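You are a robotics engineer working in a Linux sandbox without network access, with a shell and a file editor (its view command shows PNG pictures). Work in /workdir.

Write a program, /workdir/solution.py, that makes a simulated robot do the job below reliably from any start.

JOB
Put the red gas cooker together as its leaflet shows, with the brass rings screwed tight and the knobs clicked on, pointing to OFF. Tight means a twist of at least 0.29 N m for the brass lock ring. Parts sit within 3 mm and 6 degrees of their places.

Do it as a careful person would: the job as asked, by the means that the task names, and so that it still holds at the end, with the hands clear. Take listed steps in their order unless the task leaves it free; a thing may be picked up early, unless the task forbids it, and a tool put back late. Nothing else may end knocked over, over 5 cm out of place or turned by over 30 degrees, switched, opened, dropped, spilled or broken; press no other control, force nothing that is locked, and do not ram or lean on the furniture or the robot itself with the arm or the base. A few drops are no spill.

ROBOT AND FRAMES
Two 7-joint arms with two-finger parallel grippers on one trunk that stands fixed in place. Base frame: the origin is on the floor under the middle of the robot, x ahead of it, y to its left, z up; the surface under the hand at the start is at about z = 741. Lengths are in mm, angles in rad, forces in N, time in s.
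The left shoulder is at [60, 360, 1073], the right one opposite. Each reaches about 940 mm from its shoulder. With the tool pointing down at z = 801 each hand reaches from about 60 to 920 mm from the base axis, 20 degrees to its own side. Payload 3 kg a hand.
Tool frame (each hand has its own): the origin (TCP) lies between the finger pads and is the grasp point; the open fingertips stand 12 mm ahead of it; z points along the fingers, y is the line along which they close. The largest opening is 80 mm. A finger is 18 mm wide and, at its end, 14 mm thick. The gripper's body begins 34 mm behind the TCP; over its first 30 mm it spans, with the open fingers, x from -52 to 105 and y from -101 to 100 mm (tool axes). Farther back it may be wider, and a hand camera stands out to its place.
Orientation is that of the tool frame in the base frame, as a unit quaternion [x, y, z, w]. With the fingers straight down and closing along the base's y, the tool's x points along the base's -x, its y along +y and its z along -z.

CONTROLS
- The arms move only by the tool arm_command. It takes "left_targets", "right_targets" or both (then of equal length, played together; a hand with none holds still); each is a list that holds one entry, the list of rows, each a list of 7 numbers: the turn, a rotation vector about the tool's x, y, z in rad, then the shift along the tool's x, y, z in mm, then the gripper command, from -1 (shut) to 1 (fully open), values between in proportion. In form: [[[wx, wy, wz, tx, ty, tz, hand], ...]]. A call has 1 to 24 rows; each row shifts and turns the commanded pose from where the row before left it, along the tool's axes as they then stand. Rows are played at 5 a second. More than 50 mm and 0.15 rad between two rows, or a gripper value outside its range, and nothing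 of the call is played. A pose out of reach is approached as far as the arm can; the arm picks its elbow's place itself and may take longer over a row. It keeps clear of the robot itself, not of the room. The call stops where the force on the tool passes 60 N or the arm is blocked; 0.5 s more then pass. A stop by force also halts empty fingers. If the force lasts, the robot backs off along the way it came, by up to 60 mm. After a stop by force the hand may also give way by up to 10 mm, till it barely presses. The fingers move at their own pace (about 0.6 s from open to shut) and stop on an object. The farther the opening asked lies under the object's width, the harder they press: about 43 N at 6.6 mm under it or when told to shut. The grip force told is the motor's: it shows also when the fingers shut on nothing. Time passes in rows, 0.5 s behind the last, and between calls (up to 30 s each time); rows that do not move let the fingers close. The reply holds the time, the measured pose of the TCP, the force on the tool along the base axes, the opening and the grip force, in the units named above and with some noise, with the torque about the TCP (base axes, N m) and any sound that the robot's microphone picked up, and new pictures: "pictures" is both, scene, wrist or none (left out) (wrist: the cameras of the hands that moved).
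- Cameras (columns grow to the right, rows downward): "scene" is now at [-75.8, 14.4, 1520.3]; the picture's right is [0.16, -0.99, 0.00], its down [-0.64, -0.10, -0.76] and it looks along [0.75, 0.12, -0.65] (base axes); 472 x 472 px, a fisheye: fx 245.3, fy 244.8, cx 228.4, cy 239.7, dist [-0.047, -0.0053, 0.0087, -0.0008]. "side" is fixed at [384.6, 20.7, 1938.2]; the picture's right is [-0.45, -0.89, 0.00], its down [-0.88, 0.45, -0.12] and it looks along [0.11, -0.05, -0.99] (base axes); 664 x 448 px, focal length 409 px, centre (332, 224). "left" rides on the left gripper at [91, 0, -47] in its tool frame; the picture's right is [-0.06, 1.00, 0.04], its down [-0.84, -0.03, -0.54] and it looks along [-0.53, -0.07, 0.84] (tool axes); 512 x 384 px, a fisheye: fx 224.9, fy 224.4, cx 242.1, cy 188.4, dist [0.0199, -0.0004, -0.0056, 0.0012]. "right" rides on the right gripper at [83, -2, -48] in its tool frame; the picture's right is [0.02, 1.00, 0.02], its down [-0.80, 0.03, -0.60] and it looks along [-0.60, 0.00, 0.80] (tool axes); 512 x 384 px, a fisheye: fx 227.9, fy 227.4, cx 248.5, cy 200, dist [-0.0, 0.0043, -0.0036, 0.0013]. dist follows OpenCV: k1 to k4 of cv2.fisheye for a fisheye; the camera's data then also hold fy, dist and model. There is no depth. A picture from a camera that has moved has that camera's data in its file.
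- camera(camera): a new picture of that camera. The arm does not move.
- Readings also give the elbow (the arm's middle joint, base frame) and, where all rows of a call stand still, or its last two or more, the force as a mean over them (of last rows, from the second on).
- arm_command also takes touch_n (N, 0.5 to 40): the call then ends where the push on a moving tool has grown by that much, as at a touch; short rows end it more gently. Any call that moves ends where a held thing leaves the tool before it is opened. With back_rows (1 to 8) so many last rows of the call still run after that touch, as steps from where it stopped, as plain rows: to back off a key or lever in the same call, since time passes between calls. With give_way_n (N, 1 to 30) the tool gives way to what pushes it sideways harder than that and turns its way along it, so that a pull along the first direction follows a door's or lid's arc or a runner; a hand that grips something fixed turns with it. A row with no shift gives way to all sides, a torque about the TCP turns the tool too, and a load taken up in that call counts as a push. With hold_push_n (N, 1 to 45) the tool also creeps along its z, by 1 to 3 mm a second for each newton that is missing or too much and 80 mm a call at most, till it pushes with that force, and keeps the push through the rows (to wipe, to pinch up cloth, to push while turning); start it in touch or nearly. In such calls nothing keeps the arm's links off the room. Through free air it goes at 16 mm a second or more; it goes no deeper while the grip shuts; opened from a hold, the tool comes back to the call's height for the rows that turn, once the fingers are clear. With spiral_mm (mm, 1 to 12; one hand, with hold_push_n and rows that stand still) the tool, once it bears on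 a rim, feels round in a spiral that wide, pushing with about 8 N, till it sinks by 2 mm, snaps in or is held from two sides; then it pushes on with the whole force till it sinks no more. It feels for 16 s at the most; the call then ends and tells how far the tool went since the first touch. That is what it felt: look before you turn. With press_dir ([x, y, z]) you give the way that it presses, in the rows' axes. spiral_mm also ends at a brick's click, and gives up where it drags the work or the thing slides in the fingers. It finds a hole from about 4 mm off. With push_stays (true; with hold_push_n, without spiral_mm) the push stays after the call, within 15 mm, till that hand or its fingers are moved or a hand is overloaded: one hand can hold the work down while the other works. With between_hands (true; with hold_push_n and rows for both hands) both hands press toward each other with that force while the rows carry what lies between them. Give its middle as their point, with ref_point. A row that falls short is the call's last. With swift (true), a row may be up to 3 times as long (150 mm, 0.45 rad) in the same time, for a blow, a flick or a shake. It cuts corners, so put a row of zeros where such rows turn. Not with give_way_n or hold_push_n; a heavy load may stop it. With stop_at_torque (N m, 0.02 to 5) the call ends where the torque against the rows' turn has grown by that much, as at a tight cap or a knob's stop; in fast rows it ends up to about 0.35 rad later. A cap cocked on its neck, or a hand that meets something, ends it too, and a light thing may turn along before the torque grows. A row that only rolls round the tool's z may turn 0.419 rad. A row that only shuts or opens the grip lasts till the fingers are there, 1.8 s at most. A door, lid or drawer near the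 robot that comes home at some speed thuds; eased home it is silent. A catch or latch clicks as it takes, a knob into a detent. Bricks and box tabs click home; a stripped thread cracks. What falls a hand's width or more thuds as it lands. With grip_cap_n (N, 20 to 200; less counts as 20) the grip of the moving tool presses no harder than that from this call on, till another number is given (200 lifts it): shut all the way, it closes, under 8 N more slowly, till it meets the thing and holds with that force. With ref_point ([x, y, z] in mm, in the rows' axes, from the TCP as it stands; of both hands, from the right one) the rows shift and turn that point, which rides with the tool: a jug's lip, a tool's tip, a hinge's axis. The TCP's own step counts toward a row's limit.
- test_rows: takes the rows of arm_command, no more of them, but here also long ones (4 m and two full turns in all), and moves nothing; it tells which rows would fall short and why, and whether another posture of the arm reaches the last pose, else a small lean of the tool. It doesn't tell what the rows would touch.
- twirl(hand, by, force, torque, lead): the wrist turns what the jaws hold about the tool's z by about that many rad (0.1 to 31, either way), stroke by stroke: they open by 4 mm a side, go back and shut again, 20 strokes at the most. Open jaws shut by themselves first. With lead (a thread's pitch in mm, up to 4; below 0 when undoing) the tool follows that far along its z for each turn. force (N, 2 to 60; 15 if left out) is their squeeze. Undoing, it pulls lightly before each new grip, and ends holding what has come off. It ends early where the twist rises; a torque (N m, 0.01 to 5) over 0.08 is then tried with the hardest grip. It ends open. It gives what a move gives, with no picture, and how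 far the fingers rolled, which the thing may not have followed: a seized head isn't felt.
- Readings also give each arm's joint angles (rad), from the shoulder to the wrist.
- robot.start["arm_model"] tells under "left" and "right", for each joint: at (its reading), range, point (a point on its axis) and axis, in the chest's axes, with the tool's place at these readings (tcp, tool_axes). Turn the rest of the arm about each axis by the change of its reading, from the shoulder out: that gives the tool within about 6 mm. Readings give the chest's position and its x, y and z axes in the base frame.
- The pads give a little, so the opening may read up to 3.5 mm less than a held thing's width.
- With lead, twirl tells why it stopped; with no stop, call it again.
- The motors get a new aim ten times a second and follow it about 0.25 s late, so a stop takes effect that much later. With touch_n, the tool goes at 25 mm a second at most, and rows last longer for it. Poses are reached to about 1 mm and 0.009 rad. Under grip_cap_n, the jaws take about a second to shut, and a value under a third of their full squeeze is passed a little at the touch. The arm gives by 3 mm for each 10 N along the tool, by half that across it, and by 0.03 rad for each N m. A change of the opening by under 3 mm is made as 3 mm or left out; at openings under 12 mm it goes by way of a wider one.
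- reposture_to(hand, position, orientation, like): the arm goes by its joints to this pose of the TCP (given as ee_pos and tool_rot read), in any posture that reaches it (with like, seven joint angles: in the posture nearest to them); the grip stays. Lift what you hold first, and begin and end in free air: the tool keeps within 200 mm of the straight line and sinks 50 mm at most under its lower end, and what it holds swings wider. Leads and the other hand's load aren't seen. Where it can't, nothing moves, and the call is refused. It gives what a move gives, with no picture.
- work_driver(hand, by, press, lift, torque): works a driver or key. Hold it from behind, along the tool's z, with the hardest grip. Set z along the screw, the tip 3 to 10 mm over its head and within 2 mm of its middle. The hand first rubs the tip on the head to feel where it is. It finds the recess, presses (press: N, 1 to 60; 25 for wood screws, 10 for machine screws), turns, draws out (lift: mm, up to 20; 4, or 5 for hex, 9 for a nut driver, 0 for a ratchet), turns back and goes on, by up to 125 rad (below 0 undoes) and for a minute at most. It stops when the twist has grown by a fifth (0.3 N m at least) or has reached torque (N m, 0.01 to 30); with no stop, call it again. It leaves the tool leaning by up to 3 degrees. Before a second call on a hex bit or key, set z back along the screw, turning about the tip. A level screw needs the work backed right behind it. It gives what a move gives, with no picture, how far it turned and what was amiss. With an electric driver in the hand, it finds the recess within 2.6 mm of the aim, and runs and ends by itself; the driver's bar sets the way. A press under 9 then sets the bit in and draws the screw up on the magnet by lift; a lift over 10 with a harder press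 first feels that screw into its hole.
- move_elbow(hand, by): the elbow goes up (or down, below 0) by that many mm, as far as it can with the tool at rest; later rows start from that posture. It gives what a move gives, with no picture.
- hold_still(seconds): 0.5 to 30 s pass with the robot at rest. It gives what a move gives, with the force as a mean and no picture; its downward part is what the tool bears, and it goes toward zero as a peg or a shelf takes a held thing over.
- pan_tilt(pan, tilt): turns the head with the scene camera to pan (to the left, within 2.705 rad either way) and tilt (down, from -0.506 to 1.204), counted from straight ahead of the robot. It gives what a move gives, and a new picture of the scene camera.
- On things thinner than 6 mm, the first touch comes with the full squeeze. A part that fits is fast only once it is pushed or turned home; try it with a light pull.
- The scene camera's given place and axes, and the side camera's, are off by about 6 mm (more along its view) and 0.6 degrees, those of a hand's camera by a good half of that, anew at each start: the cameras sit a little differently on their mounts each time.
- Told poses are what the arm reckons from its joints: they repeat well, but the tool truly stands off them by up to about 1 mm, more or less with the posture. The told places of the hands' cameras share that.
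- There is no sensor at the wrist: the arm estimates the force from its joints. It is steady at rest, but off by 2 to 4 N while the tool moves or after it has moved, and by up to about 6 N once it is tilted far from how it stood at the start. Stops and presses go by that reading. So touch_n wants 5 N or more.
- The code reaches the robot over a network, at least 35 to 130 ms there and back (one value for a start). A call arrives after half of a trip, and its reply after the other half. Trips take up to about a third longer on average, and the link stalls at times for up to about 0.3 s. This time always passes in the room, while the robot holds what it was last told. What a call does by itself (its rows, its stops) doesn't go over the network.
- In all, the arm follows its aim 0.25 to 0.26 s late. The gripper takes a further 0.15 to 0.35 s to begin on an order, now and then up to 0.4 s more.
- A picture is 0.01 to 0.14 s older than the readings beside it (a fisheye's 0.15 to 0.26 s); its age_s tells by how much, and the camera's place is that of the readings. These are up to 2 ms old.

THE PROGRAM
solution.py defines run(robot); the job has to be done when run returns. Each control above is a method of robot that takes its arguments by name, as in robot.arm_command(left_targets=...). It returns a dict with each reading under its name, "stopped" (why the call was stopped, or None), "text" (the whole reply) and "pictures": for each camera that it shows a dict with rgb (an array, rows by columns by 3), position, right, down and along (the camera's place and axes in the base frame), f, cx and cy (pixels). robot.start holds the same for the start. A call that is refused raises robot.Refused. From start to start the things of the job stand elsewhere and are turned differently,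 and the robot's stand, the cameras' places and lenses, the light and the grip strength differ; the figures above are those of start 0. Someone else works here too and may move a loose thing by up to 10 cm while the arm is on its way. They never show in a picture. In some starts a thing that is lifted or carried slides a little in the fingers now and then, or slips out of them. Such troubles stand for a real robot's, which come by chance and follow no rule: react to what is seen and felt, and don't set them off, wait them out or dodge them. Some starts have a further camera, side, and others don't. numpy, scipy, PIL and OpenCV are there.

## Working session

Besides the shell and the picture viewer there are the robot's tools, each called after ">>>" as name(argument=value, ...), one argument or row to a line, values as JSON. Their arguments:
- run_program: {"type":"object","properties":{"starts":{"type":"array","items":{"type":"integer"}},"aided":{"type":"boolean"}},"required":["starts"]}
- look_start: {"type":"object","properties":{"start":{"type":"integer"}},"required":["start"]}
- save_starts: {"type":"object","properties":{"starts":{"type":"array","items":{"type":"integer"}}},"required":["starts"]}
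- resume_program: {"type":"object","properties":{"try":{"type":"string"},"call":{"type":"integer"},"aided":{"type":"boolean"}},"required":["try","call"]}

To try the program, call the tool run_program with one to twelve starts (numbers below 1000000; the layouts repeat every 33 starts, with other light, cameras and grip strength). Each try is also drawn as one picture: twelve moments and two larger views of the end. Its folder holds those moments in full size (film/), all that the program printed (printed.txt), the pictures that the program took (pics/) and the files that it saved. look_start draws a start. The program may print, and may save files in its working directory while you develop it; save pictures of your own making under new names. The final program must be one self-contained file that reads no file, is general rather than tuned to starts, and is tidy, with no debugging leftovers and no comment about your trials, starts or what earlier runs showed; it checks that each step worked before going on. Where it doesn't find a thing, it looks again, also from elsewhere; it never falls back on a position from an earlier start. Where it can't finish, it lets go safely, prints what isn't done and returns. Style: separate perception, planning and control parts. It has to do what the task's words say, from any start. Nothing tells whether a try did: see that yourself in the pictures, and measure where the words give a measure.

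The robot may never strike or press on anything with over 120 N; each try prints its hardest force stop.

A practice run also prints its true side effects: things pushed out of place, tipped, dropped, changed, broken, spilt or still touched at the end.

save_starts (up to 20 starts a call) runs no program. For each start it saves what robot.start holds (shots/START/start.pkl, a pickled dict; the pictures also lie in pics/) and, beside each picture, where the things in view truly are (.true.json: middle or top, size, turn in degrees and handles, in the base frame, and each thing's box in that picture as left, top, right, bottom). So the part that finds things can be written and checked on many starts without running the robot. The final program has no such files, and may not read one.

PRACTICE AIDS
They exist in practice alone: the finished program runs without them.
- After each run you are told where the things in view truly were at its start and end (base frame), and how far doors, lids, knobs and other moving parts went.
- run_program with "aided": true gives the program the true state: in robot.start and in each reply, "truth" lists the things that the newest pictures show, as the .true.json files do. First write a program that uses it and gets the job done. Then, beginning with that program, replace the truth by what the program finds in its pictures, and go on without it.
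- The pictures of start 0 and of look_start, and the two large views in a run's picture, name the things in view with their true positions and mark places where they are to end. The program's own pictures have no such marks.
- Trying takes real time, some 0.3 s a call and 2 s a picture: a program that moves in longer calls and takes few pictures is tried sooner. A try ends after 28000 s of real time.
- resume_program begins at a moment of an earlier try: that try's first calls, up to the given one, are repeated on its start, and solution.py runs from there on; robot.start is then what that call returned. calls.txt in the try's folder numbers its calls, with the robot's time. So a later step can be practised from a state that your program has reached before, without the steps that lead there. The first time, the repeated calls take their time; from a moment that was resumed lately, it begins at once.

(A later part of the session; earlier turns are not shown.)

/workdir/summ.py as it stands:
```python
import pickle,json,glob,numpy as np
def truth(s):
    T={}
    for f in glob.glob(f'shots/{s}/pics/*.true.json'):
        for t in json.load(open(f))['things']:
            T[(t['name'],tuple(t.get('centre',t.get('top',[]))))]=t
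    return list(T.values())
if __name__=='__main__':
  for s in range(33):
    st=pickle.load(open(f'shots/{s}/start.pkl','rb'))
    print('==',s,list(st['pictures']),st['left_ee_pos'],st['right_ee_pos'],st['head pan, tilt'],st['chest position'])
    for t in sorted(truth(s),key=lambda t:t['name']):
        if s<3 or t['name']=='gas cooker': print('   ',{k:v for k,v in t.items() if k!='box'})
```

View /workdir/v/a.png

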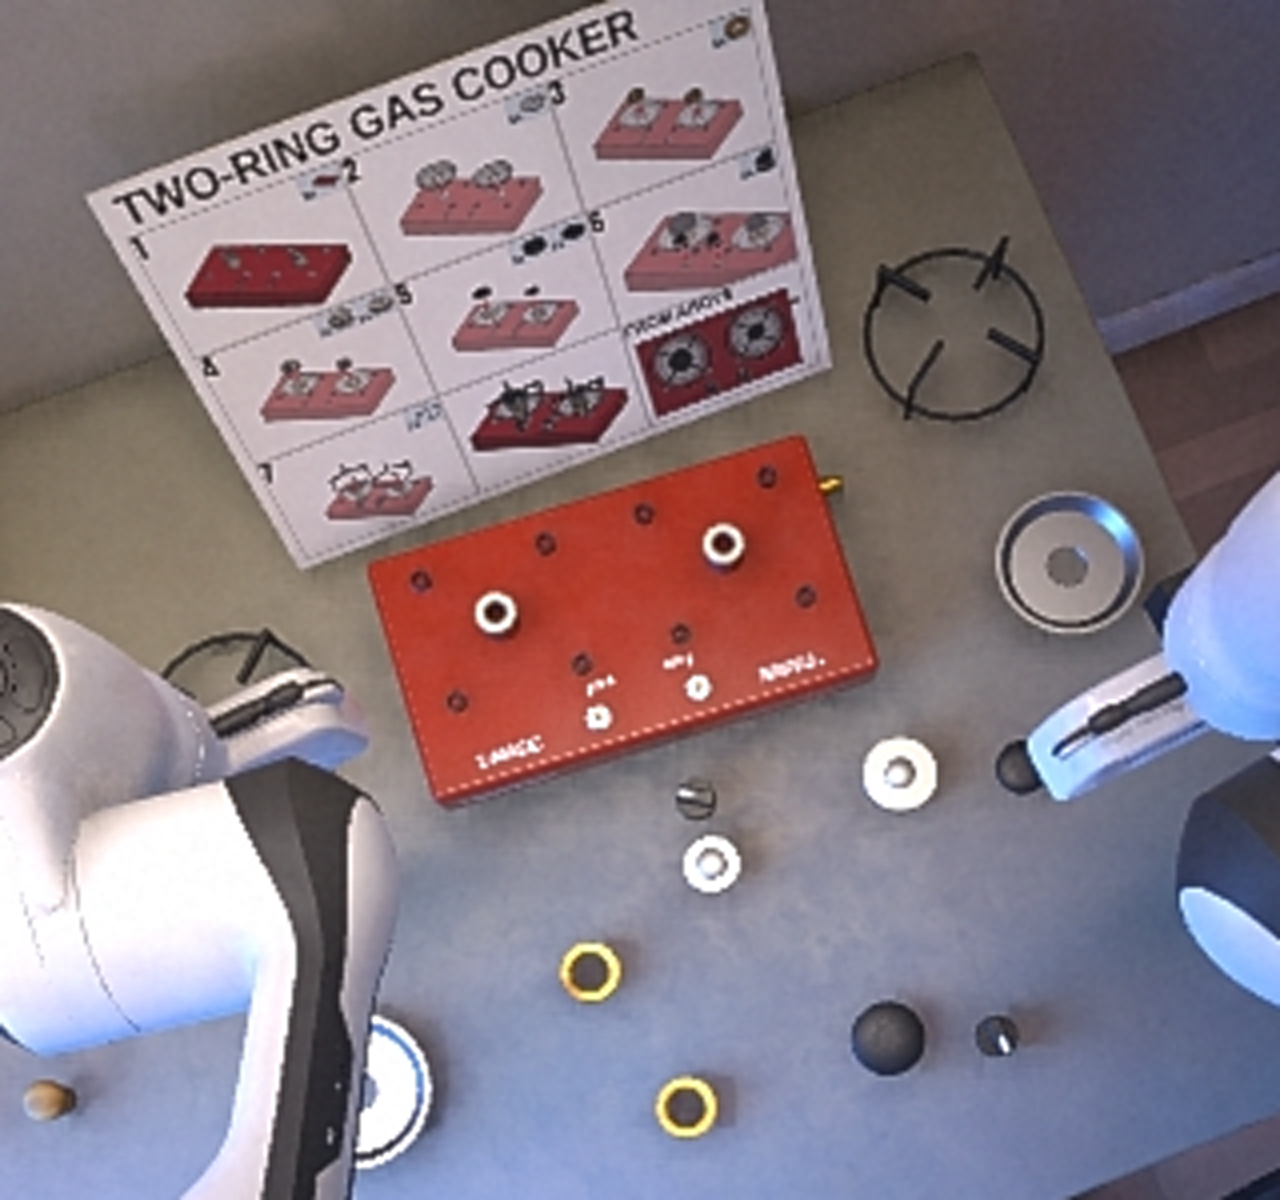

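View /workdir/v/b.png

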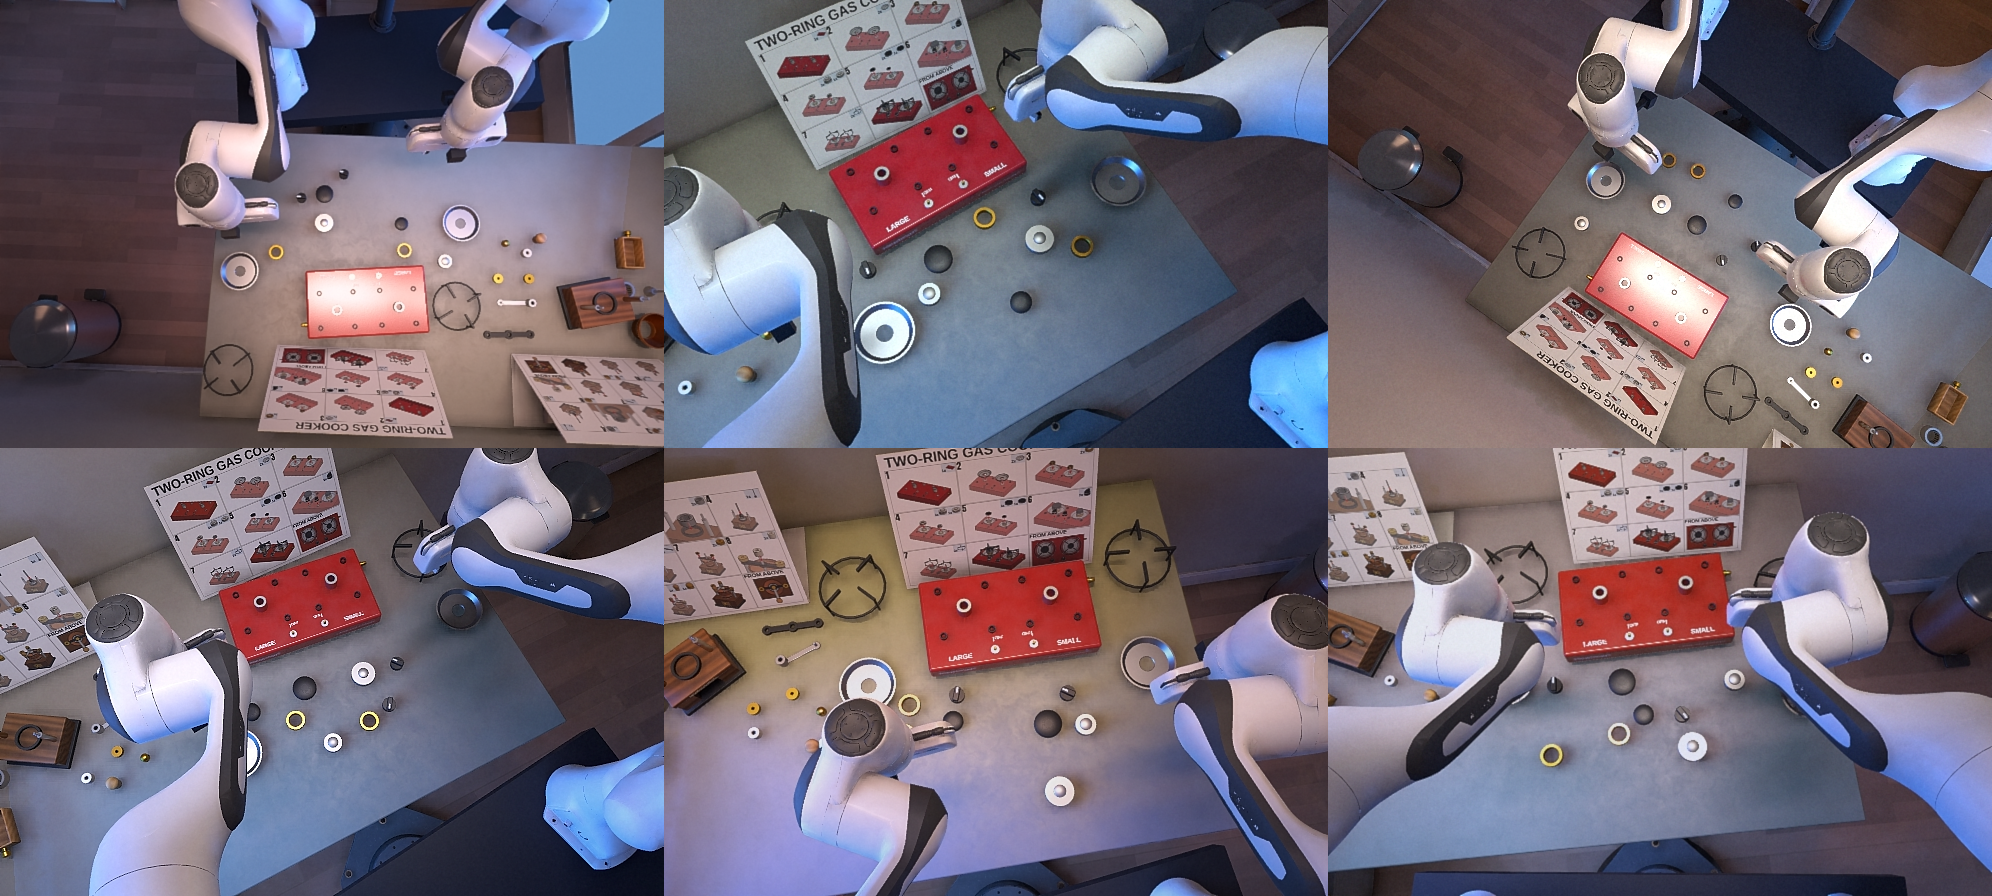

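```bash
cd /workdir; cat > camlib.py <<'E'
import numpy as np, cv2, json
def load(path):
    c=json.load(open(path+'.json')); c={k:(np.array(v,float) if isinstance(v,list) else v) for k,v in c.items()}
    c['rgb']=cv2.imread(path+'.png')[:,:,::-1].copy(); return c
def project(c,P):
    P=np.asarray(P,float); R=np.array([c['right'],c['down'],c['along']])
    q=(P-c['position'])@R.T
    if c.get('model')=='fisheye':
        r=np.hypot(q[...,0],q[...,1]); th=np.arctan2(r,q[...,2]); k=c['dist']; t2=th*th
        td=th*(1+t2*(k[0]+t2*(k[1]+t2*(k[2]+t2*k[3])))); s=td/np.maximum(r,1e-9)
        return np.stack([c['f']*q[...,0]*s+c['cx'],c.get('fy',c['f'])*q[...,1]*s+c['cy']],-1)
    return np.stack([c['f']*q[...,0]/q[...,2]+c['cx'],c.get('fy',c['f'])*q[...,1]/q[...,2]+c['cy']],-1)
def rays(c,uv):
    uv=np.asarray(uv,float); x=(uv[...,0]-c['cx'])/c['f']; y=(uv[...,1]-c['cy'])/c.get('fy',c['f'])
    R=np.array([c['right'],c['down'],c['along']])
    if c.get('model')=='fisheye':
        td=np.hypot(x,y); th=td.copy(); k=c['dist']
        for _ in range(8):
            t2=th*th; th=td/(1+t2*(k[0]+t2*(k[1]+t2*(k[2]+t2*k[3]))))
        s=np.sin(th)/np.maximum(td,1e-9); d=np.stack([x*s,y*s,np.cos(th)],-1)
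    else:
        d=np.stack([x,y,np.ones_like(x)],-1); d/=np.linalg.norm(d,axis=-1,keepdims=True)
    return d@R
def plane(c,uv,z):
    d=rays(c,uv); t=(z-c['position'][2])/d[...,2]; return c['position']+d*t[...,None]
def warp(c,O,ex,ey,w,h,interp=cv2.INTER_CUBIC):
    j,i=np.meshgrid(np.arange(w)-(w-1)/2,np.arange(h)-(h-1)/2)
    P=np.asarray(O,float)+j[...,None]*np.asarray(ex,float)+i[...,None]*np.asarray(ey,float)
    uv=project(c,P).astype(np.float32)
    return cv2.remap(c['rgb'],uv[...,0],uv[...,1],interp)
def top(c,O,res,w,h):
    return warp(c,O,[0,-res,0],[-res,0,0],w,h)
def save(n,im): cv2.imwrite(n,im[:,:,::-1] if im.ndim==3 else im)
def grid(ims,n):
    h=max(i.shape[0] for i in ims); w=max(i.shape[1] for i in ims)
    G=np.zeros((h*((len(ims)+n-1)//n),w*n,3),np.uint8)
    for k,i in enumerate(ims):
        if i.ndim==2: i=np.dstack([i]*3)
        G[k//n*h:k//n*h+i.shape[0],k%n*w:k%n*w+i.shape[1]]=i
    return G
E
python3 -c "
from camlib import *; from summ import truth
ims=[]
for s in range(33):
    c=load(f'shots/{s}/pics/000_side'); t=[t for t in truth(s) if t['name']=='gas cooker'][0]
    im=top(c,[t['centre'][0]+170,t['centre'][1],t['foot_top_z'][0]+50],1.7,330,360).copy()
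    cv2.putText(im,str(s),(5,20),0,0.7,(255,255,0),2); ims.append(im)
save('v/a.png',grid(ims[:18],6)); save('v/b.png',grid(ims[18:],6))
"
```

```text
(no output)
```

View /workdir/v/a.png

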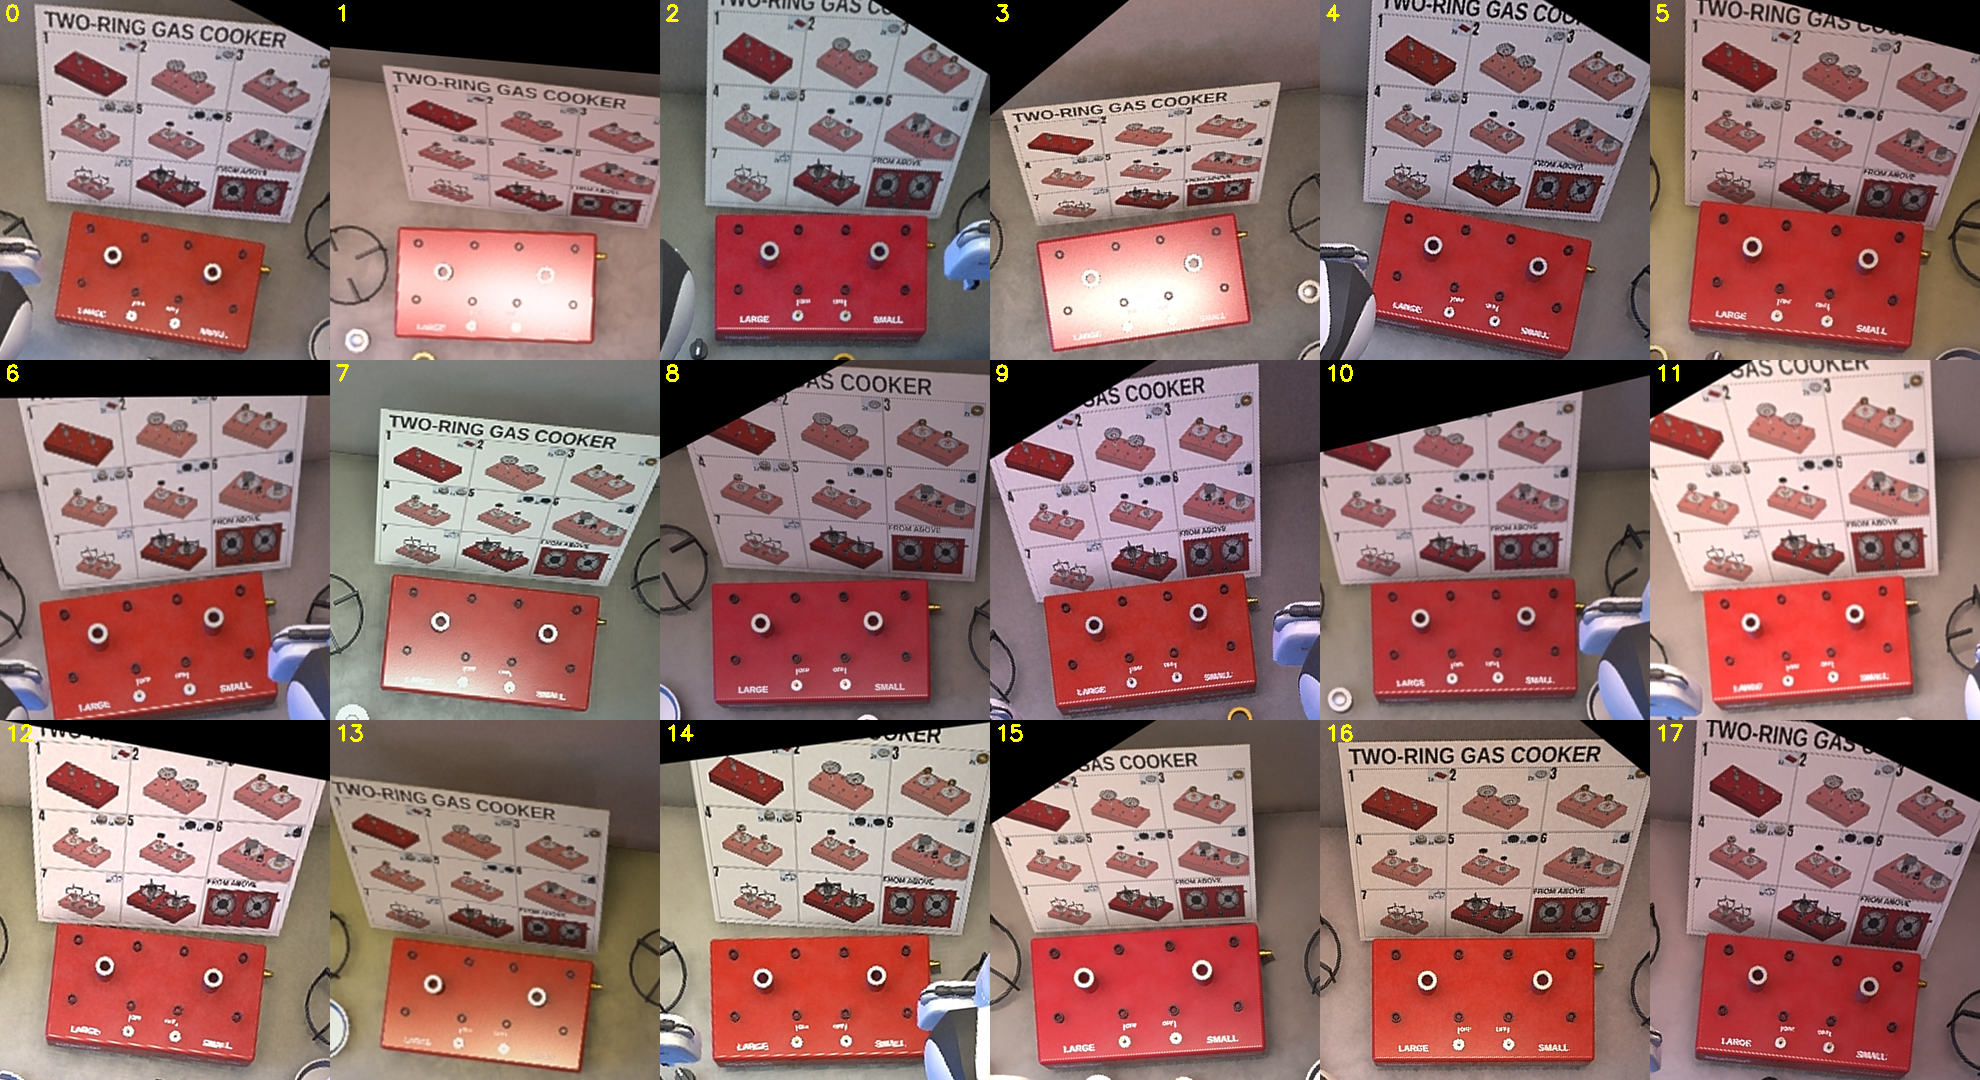

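View /workdir/v/b.png

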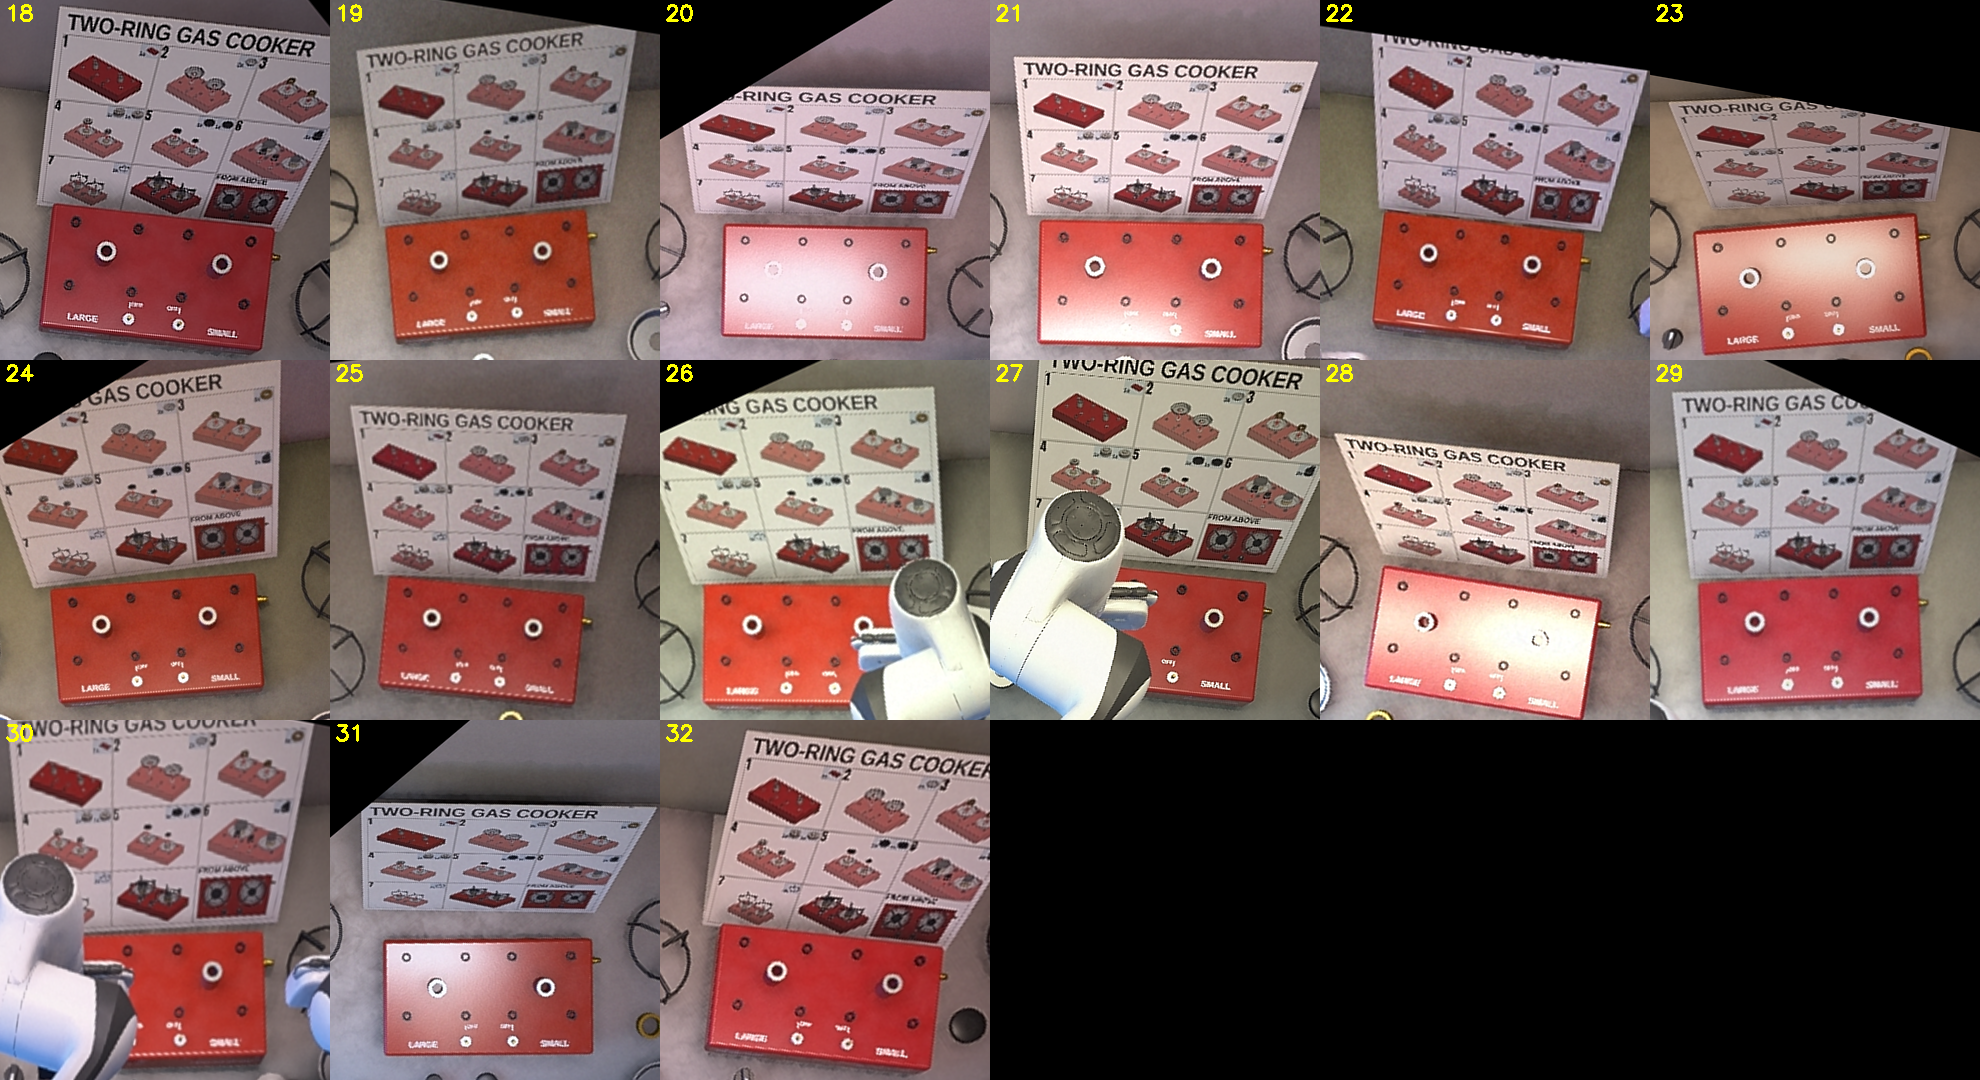

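```bash
cd /workdir; python3 -c "
from summ import truth; import numpy as np, collections
D=collections.defaultdict(list)
for s in range(33):
    T=truth(s); ck=[t for t in T if t['name']=='gas cooker'][0]; k=ck['size'][0]/380
    a=np.radians(ck['yaw']); ex=np.array([np.cos(a),np.sin(a)]); ey=np.array([-np.sin(a),np.cos(a)])
    c=np.array(ck['centre'][:2])
    def rr(p): return [int(np.hypot(p[0]-60,p[1]-y)) for y in (360,-360)]
    bl=c+k*(-100*ex+18*ey); br=c+k*(80*ex+18*ey)
    print(s,round(k,3),len([t for t in T if any(w in t['name'] for w in ('lock','cooker','drip','flame','burner','stand'))]),'burn',rr(bl),rr(br),'stands',[min(rr(t['centre'])) for t in T if 'stand' in t['name']],'bowls',[min(rr(t['centre'])) for t in T if 'drip' in t['name']],[ (t['name'],t['tilt']) for t in T if t['tilt']])
    for t in T:
        d=np.array(t['centre'][:2])-c; D[t['name']].append([d@ex,d@ey,*t['centre'][:2],*(np.array(t['size'])/k)])
for n,v in D.items():
    v=np.array(v); print(n,len(v),v.min(0)[:4].round(),v.max(0)[:4].round(),v.mean(0)[4:].round(2),v.std(0)[4:].round(2))
"
```

```text
0 0.932 13 burn [782, 818] [839, 723] stands [753, 772] bowls [470, 578] []
1 0.947 13 burn [822, 767] [916, 712] stands [762, 862] bowls [517, 587] []
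2 1.0 13 burn [786, 861] [865, 783] stands [745, 814] bowls [494, 498] []
3 0.958 13 burn [726, 902] [804, 829] stands [779, 839] bowls [539, 566] []
4 0.974 13 burn [811, 834] [868, 738] stands [714, 680] bowls [489, 506] []
5 1.055 13 burn [854, 768] [954, 705] stands [890, 778] bowls [662, 526] []
6 1.066 13 burn [722, 847] [825, 776] stands [769, 742] bowls [514, 489] []
7 0.992 13 burn [923, 830] [1010, 777] stands [861, 901] bowls [624, 459] []
8 1.018 13 burn [778, 849] [864, 773] stands [850, 728] bowls [594, 553] []
9 0.961 13 burn [724, 941] [789, 858] stands [678, 723] bowls [391, 529] []
10 0.968 13 burn [787, 903] [856, 823] stands [814, 871] bowls [430, 653] []
11 0.95 13 burn [719, 863] [797, 786] stands [644, 713] bowls [371, 495] []
12 0.995 13 burn [814, 852] [882, 765] stands [824, 708] bowls [555, 563] []
13 0.961 13 burn [795, 830] [861, 742] stands [812, 770] bowls [670, 413] []
14 1.042 13 burn [753, 834] [844, 756] stands [736, 695] bowls [500, 489] []
15 1.074 13 burn [740, 894] [821, 806] stands [770, 774] bowls [349, 561] []
16 1.05 13 burn [775, 820] [868, 744] stands [784, 721] bowls [565, 501] []
17 1.024 13 burn [836, 788] [926, 718] stands [843, 672] bowls [667, 475] []
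18 1.055 13 burn [869, 889] [941, 806] stands [797, 738] bowls [598, 525] []
19 0.955 13 burn [770, 951] [833, 871] stands [875, 813] bowls [682, 673] []
20 0.966 13 burn [773, 875] [841, 791] stands [784, 699] bowls [440, 497] []
21 1.068 13 burn [805, 868] [889, 787] stands [838, 784] bowls [525, 617] []
22 0.953 13 burn [787, 925] [830, 824] stands [786, 711] bowls [547, 525] []
23 1.058 13 burn [789, 833] [894, 774] stands [788, 774] bowls [473, 517] []
24 0.974 13 burn [864, 840] [967, 802] stands [758, 875] bowls [612, 592] []
25 0.942 13 burn [882, 834] [958, 771] stands [753, 868] bowls [551, 552] []
26 1.029 13 burn [706, 876] [770, 771] stands [646, 755] bowls [428, 532] []
27 1.018 14 burn [821, 747] [917, 680] stands [753, 741] bowls [479, 388] []
28 1.047 13 burn [808, 840] [875, 741] stands [827, 725] bowls [632, 490] []
29 1.037 13 burn [848, 857] [945, 801] stands [716, 727] bowls [499, 542] []
30 1.055 13 burn [761, 858] [846, 774] stands [753, 761] bowls [482, 598] []
31 0.989 13 burn [756, 861] [833, 780] stands [809, 799] bowls [505, 531] []
32 1.055 13 burn [849, 802] [940, 731] stands [809, 834] bowls [582, 525] []
gas cooker 33 [   0.    0.  724. -209.] [  0.   0. 832. 153.] [380.   200.01  86.04] [0.   0.3  0.28]
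drip bowl 66 [-414. -341.  406. -507.] [359. -46. 728. 502.] [118.06 118.06  14.01] [0.28 0.28 0.3 ]
large flame spreader 33 [-339. -393.  358. -395.] [360. -50. 705. 357.] [58.01 58.01 22.97] [0.29 0.29 0.27]
large burner cover 33 [-317. -375.  384. -486.] [316.  -8. 741. 285.] [58.01 58.01 12.03] [0.29 0.29 0.34]
round pot stand 66 [-355.  -61.  704. -546.] [385. 170. 946. 471.] [149.54 149.54  63.04] [0.33 0.33 0.33]
small flame spreader 33 [-306. -373.  353. -314.] [278. -56. 748. 286.] [43.06 43.06 22.97] [0.27 0.27 0.27]
small burner cover 33 [-212. -395.  399. -347.] [ 243. -141.  624.  283.] [43.06 43.06 12.03] [0.27 0.27 0.34]
brass lock ring 66 [-312. -365.  379. -396.] [281. -60. 706. 321.] [45.13 45.13 14.01] [0.27 0.27 0.3 ]
cooker knob 66 [-381. -388.  350. -310.] [312. -56. 724. 388.] [32.11 32.11 27.13] [0.26 0.26 0.28]
thumb nut 26 [-549. -186.  582.  315.] [-417.  -24.  825.  593.] [25.95 25.95 14.48] [1.55 1.55 0.85]
brass dome 28 [-541. -222.  518.  262.] [-419. -104.  707.  634.] [19.62 19.62 16.91] [1.23 1.23 1.29]
wooden crank grip 21 [-543. -306.  438.  288.] [-465. -146.  661.  600.] [28.22 28.22 39.01] [1.9  1.9  2.53]
nylon spacer 4 [-534. -232.  635.  391.] [-507. -129.  682.  557.] [24.47 24.47 19.37] [0.89 0.89 0.8 ]
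gas cooker leaflet 1 [ -19.  237.  962. -186.] [ -19.  237.  962. -186.] [431.06 198.35 272.97] [0. 0. 0.]
```

>>> look_start(
  start=2,
)

```text
clock: 0.0
left_ee_pos: [594.8, 314.9, 1087.0]
left_tool_rot: [0.0, 1.0, 0.0, 0.0]
left_ft_force: [0.0, 0.0, 0.0]
left_torque: [0.0, 0.0, 0.0]
left_grip_width: 79.9
left_gripper_force: 0.1
left_joint angles: [0.077, -0.044, 0.007, 2.079, 0.0, 1.107, 0.084]
left_elbow: [128.2, 354.1, 1391.9]
right_ee_pos: [655.2, -214.1, 1021.1]
right_tool_rot: [0.0, 1.0, 0.0, 0.0]
right_ft_force: [0.0, 0.0, 0.0]
right_torque: [0.0, 0.0, 0.0]
right_grip_width: 79.9
right_gripper_force: 0.2
right_joint angles: [0.166, 0.239, 0.08, 1.888, -0.023, 1.014, 0.255]
right_elbow: [212.0, -327.9, 1360.8]
chest position: [0.0, 0.0, 1073.2]
chest axes: [[1.0, 0.0002, 0.0], [-0.0002, 1.0, 0.0], [0.0, 0.0, 1.0]]
head pan, tilt: [0.164, 0.93]
pictures: runs/003_start2/pics/000_scene.png, runs/003_start2/pics/000_right.png, runs/003_start2/pics/000_left.png, runs/003_start2/pics/000_side.png
```

View /workdir/runs/003_start2/pics/000_side.png

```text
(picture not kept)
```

```bash
cd /workdir; mkdir -p dev; cat > dev/base.py <<'E'
import numpy as np, cv2, json, pickle, time
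from scipy.spatial.transform import Rotation as Rot
DOWN=np.array([[-1.,0,0],[0,1,0],[0,0,-1]])
def Rz(a): return Rot.from_rotvec([0,0,a]).as_matrix()
def Ry(a): return Rot.from_rotvec([0,a,0]).as_matrix()
def ori(cam_az,lean=0.0):
    "cam_az: azimuth (deg) of the tool's +x; lean (deg): fingers point toward the camera's side"
    return Rz(np.radians(cam_az)+np.pi)@DOWN@Ry(np.radians(lean))
class Bot:
    def __init__(s,robot):
        s.r=robot; s.last=robot.start; s.truth={}
    def pose(s,h): return np.array(s.last[h+'_ee_pos'],float),Rot.from_quat(s.last[h+'_tool_rot']).as_matrix()
    def call(s,name,**k):
        t=time.time(); r=getattr(s.r,name)(**k)
        if 'left_ee_pos' in r or 'right_ee_pos' in r: s.last={**s.last,**r}
        return r
    def rows(s,h,p,R,g,step=40,turn=0.14,start=None):
        p0,R0=start or s.pose(h); w=Rot.from_matrix(R0.T@R).as_rotvec(); d=np.asarray(p,float)-p0
        n=int(max(1,np.ceil(np.linalg.norm(d)/step),np.ceil(np.linalg.norm(w)/turn))); out=[]
        for i in range(n):
            Ri=R0@Rot.from_rotvec(w*i/n).as_matrix(); out.append([*map(float,w/n),*map(float,Ri.T@d/n),float(g)])
        return out
    def go(s,h,p,R,g=1,step=40,turn=0.14,say=True,**k):
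        rows=s.rows(h,p,R,g,step,turn)
        for i in range(0,len(rows),24):
            r=s.call('arm_command',**{h+'_targets':[rows[i:i+24]]},**k)
            if r['stopped']: break
        q,Q=s.pose(h)
        if say: print(h,'go',np.round(p,1),'err',(q-p).round(1),np.degrees(Rot.from_matrix(Q@R.T).as_rotvec()).round(2),'q',s.last[h+'_joint angles'],'F',s.last[h+'_ft_force'],s.last[h+'_torque'],'w',s.last[h+'_grip_width'],'t',s.last['clock'],r['stopped'])
        return r
    def pic(s,c):
        return s.call('camera',camera=c)
E
cat dev/base.py > solution.py; cat >> solution.py <<'E'
def run(robot):
    b=Bot(robot)
    print(robot.start.get('truth'))
    r=b.go('left',[500,450,1050],ori(180)); print(r['text']); print(r.keys())
    h='right'
    b.go(h,[600,-200,1020],ori(280)); b.go(h,[650,-100,1020],ori(10,30))
    r=b.pic(h); print(r['text'],r.keys())
    b.pic('side'); b.pic('scene')
    for p,a,l in [([720,-14,950],10,30),([800,-14,950],10,80),([800,-100,900],10,80),([850,-100,980],10,80),([830,60,980],10,80),([760,-100,870],20,30),([690,-50,850],20,30),([690,-50,850],20,0),([610,-60,790],20,30),([610,-60,790],20,0),([590,-175,790],20,30),([620,-169,790],20,0),([520,-119,790],20,30),([550,-119,790],20,0),([540,-332,800],0,30),([570,-332,800],0,0),([570,-332,900],0,0),([830,-315,860],0,30),([800,-315,830],0,40)]:
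        b.go(h,p,ori(a,l)); b.call('hold_still',seconds=0.5); b.pic(h)
    print(robot.test_rows(right_targets=[[[0,0,0,200,0,0,1]]])['text'])
    b.pic('side'); b.pic('scene')
E
```

```text
(no output)
```

>>> run_program(
  starts=[2],
  aided=true,
)

```text
start 2: the program ran to its end; ended at 63 s after 66 calls; force stops 0; side effects: none; picture: runs/004_start2/film.png
truly, at the start (base frame, mm): gas cooker middle [779.0, -14.0, 782.0], turned -90.0 degrees; drip bowl middle [539.0, 236.0, 746.0], turned 119.0 degrees; large flame spreader middle [538.0, -119.0, 751.0], turned 77.0 degrees; large burner cover middle [613.0, 74.0, 745.0], turned 73.0 degrees; round pot stand middle [805.0, 328.0, 771.0], turned -87.0 degrees; drip bowl middle [558.0, -332.0, 746.0], turned 87.0 degrees; small flame spreader middle [557.0, 126.0, 751.0], turned -116.0 degrees; small burner cover middle [450.0, -17.0, 745.0], turned -108.0 degrees; round pot stand middle [873.0, -315.0, 771.0], turned 64.0 degrees; brass lock ring middle [480.0, -184.0, 746.0], turned 67.0 degrees; cooker knob middle [616.0, -169.0, 753.0], turned 95.0 degrees; brass lock ring middle [637.0, -50.0, 746.0], turned -153.0 degrees; cooker knob middle [666.0, 205.0, 753.0], turned 83.0 degrees; brass dome middle [657.0, 427.0, 748.0], turned 114.0 degrees; wooden crank grip middle [602.0, 486.0, 760.0], turned 46.0 degrees; thumb nut middle [745.0, 428.0, 747.0], turned 100.0 degrees
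truly, at the end (base frame, mm): gas cooker middle [779.0, -14.0, 782.0], turned -90.0 degrees; drip bowl middle [539.0, 236.0, 746.0], turned 119.0 degrees; large flame spreader middle [538.0, -119.0, 751.0], turned 77.0 degrees; large burner cover middle [613.0, 74.0, 745.0], turned 73.0 degrees; round pot stand middle [805.0, 328.0, 771.0], turned -87.0 degrees; drip bowl middle [558.0, -332.0, 746.0], turned 87.0 degrees; small flame spreader middle [557.0, 126.0, 751.0], turned -116.0 degrees; small burner cover middle [450.0, -17.0, 745.0], turned -108.0 degrees; round pot stand middle [873.0, -315.0, 771.0], turned 64.0 degrees; brass lock ring middle [480.0, -184.0, 746.0], turned 67.0 degrees; cooker knob middle [616.0, -169.0, 753.0], turned 95.0 degrees; brass lock ring middle [637.0, -50.0, 746.0], turned -153.0 degrees; cooker knob middle [666.0, 205.0, 753.0], turned 83.0 degrees; wooden crank grip middle [602.0, 486.0, 760.0], turned 46.0 degrees; brass dome middle [657.0, 427.0, 748.0], turned 114.0 degrees; gas cooker leaflet middle [1006.0, -19.0, 870.0], turned -93.0 degrees
  870] err [-0.2 -0.1  0.3] [-0.06 -0.14 -0.11] q [-0.133, 0.805, 0.497, 1.696, -0.988, 0.295, -2.456] F [-1.5, -0.3, 1.6] [-0.12, -0.03, -0.04] w 79.9 t 25.1 None
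right go [690 -50 850] err [ 0.6 -0.8  0. ] [-0.12 -0.27 -0.25] q [0.047, 0.709, 0.358, 1.841, -1.155, 0.209, -2.129] F [0.5, 0.0, 0.8] [-0.1, 0.18, 0.02] w 79.9 t 27.5 None
right go [690 -50 850] err [0.1 0.1 0. ] [-0.04  0.23  0.04] q [-0.073, 0.881, 0.674, 1.531, -0.628, 0.958, -2.7] F [-0.8, 0.6, -0.1] [-0.1, -0.02, -0.06] w 79.9 t 30.1 None
right go [610 -60 790] err [-0.5  0.5  1. ] [0.17 0.12 0.21] q [0.312, 0.679, 0.054, 1.944, -1.693, 0.026, -1.463] F [-0.3, -0.5, 2.6] [-0.12, 0.08, 0.15] w 79.9 t 32.9 None
right go [610 -60 790] err [-0.2 -1.3 -0.5] [ 0.13 -0.09  0.15] q [-0.073, 0.782, 0.593, 1.869, -0.658, 0.695, -2.585] F [0.2, 0.7, -1.7] [-0.15, -0.03, 0.06] w 79.9 t 35.6 None
right go [ 590 -175  790] err [-0.2 -0.2  0. ] [-0.4   0.16  0.05] q [-0.019, 0.606, 0.215, 2.053, -2.267, 0.023, -1.103] F [0.0, -1.7, 0.1] [0.06, 0.11, 0.14] w 79.9 t 38.8 None
right go [ 620 -169  790] err [-0.7  0.   0.6] [ 0.13 -0.09  0.04] q [-0.48, 0.831, 0.817, 1.983, -0.913, 0.745, -2.59] F [-1.3, -1.3, 0.2] [0.15, -0.16, 0.08] w 79.9 t 42.1 None
right go [ 520 -119  790] err [0.  0.4 0.3] [-0.13  0.07  0.01] q [-0.398, 0.644, 0.731, 2.292, -2.155, 0.356, -1.274] F [0.3, -1.6, 0.9] [0.23, 0.02, 0.18] w 79.9 t 44.7 None
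right go [ 550 -119  790] err [-0.4 -0.3  0. ] [0.32 0.17 0.15] q [-0.431, 0.752, 0.841, 2.145, -0.941, 0.672, -2.419] F [-1.3, -1.6, -0.4] [0.15, -0.13, 0.03] w 79.9 t 47.3 None
right go [ 540 -332  800] err [-0.7  0.1  0. ] [ 0.26 -0.38 -0.52] q [-0.735, 0.499, 0.628, 2.367, -2.374, 0.236, -1.033] F [-0.2, 1.3, 1.2] [-0.14, 0.11, -0.09] w 79.9 t 50.2 None
right go [ 570 -332  800] err [0.4 0.6 0.7] [-0.23  0.46  0.23] q [-0.702, 0.545, 0.686, 2.295, -0.717, 0.531, -2.588] F [-1.8, -1.1, 0.0] [0.04, -0.14, -0.05] w 79.9 t 53.0 None
right go [ 570 -332  900] err [-0.7 -1.1 -0.7] [ 0.23 -0.11 -0.23] q [-0.939, 0.295, 0.972, 2.349, -0.396, 0.66, -2.806] F [-0.8, -0.6, 0.9] [0.11, -0.12, -0.2] w 79.9 t 55.4 None
right go [ 830 -315  860] err [-0.1  1.5 -0.5] [ 0.03  0.09 -0.11] q [-0.368, 0.876, 0.464, 1.578, -0.96, 0.339, -2.438] F [-1.0, -0.4, 0.6] [-0.02, 0.0, 0.16] w 79.9 t 58.7 None
right go [ 800 -315  830] err [ 0.1 -1.3 -0.7] [-0.19  0.01  0.18] q [-0.045, 0.84, -0.035, 1.613, -1.456, -0.065, -1.726] F [-0.2, -1.2, 3.0] [-0.05, 0.27, 0.05] w 79.9 t 61.7 None
every row is in reach
```

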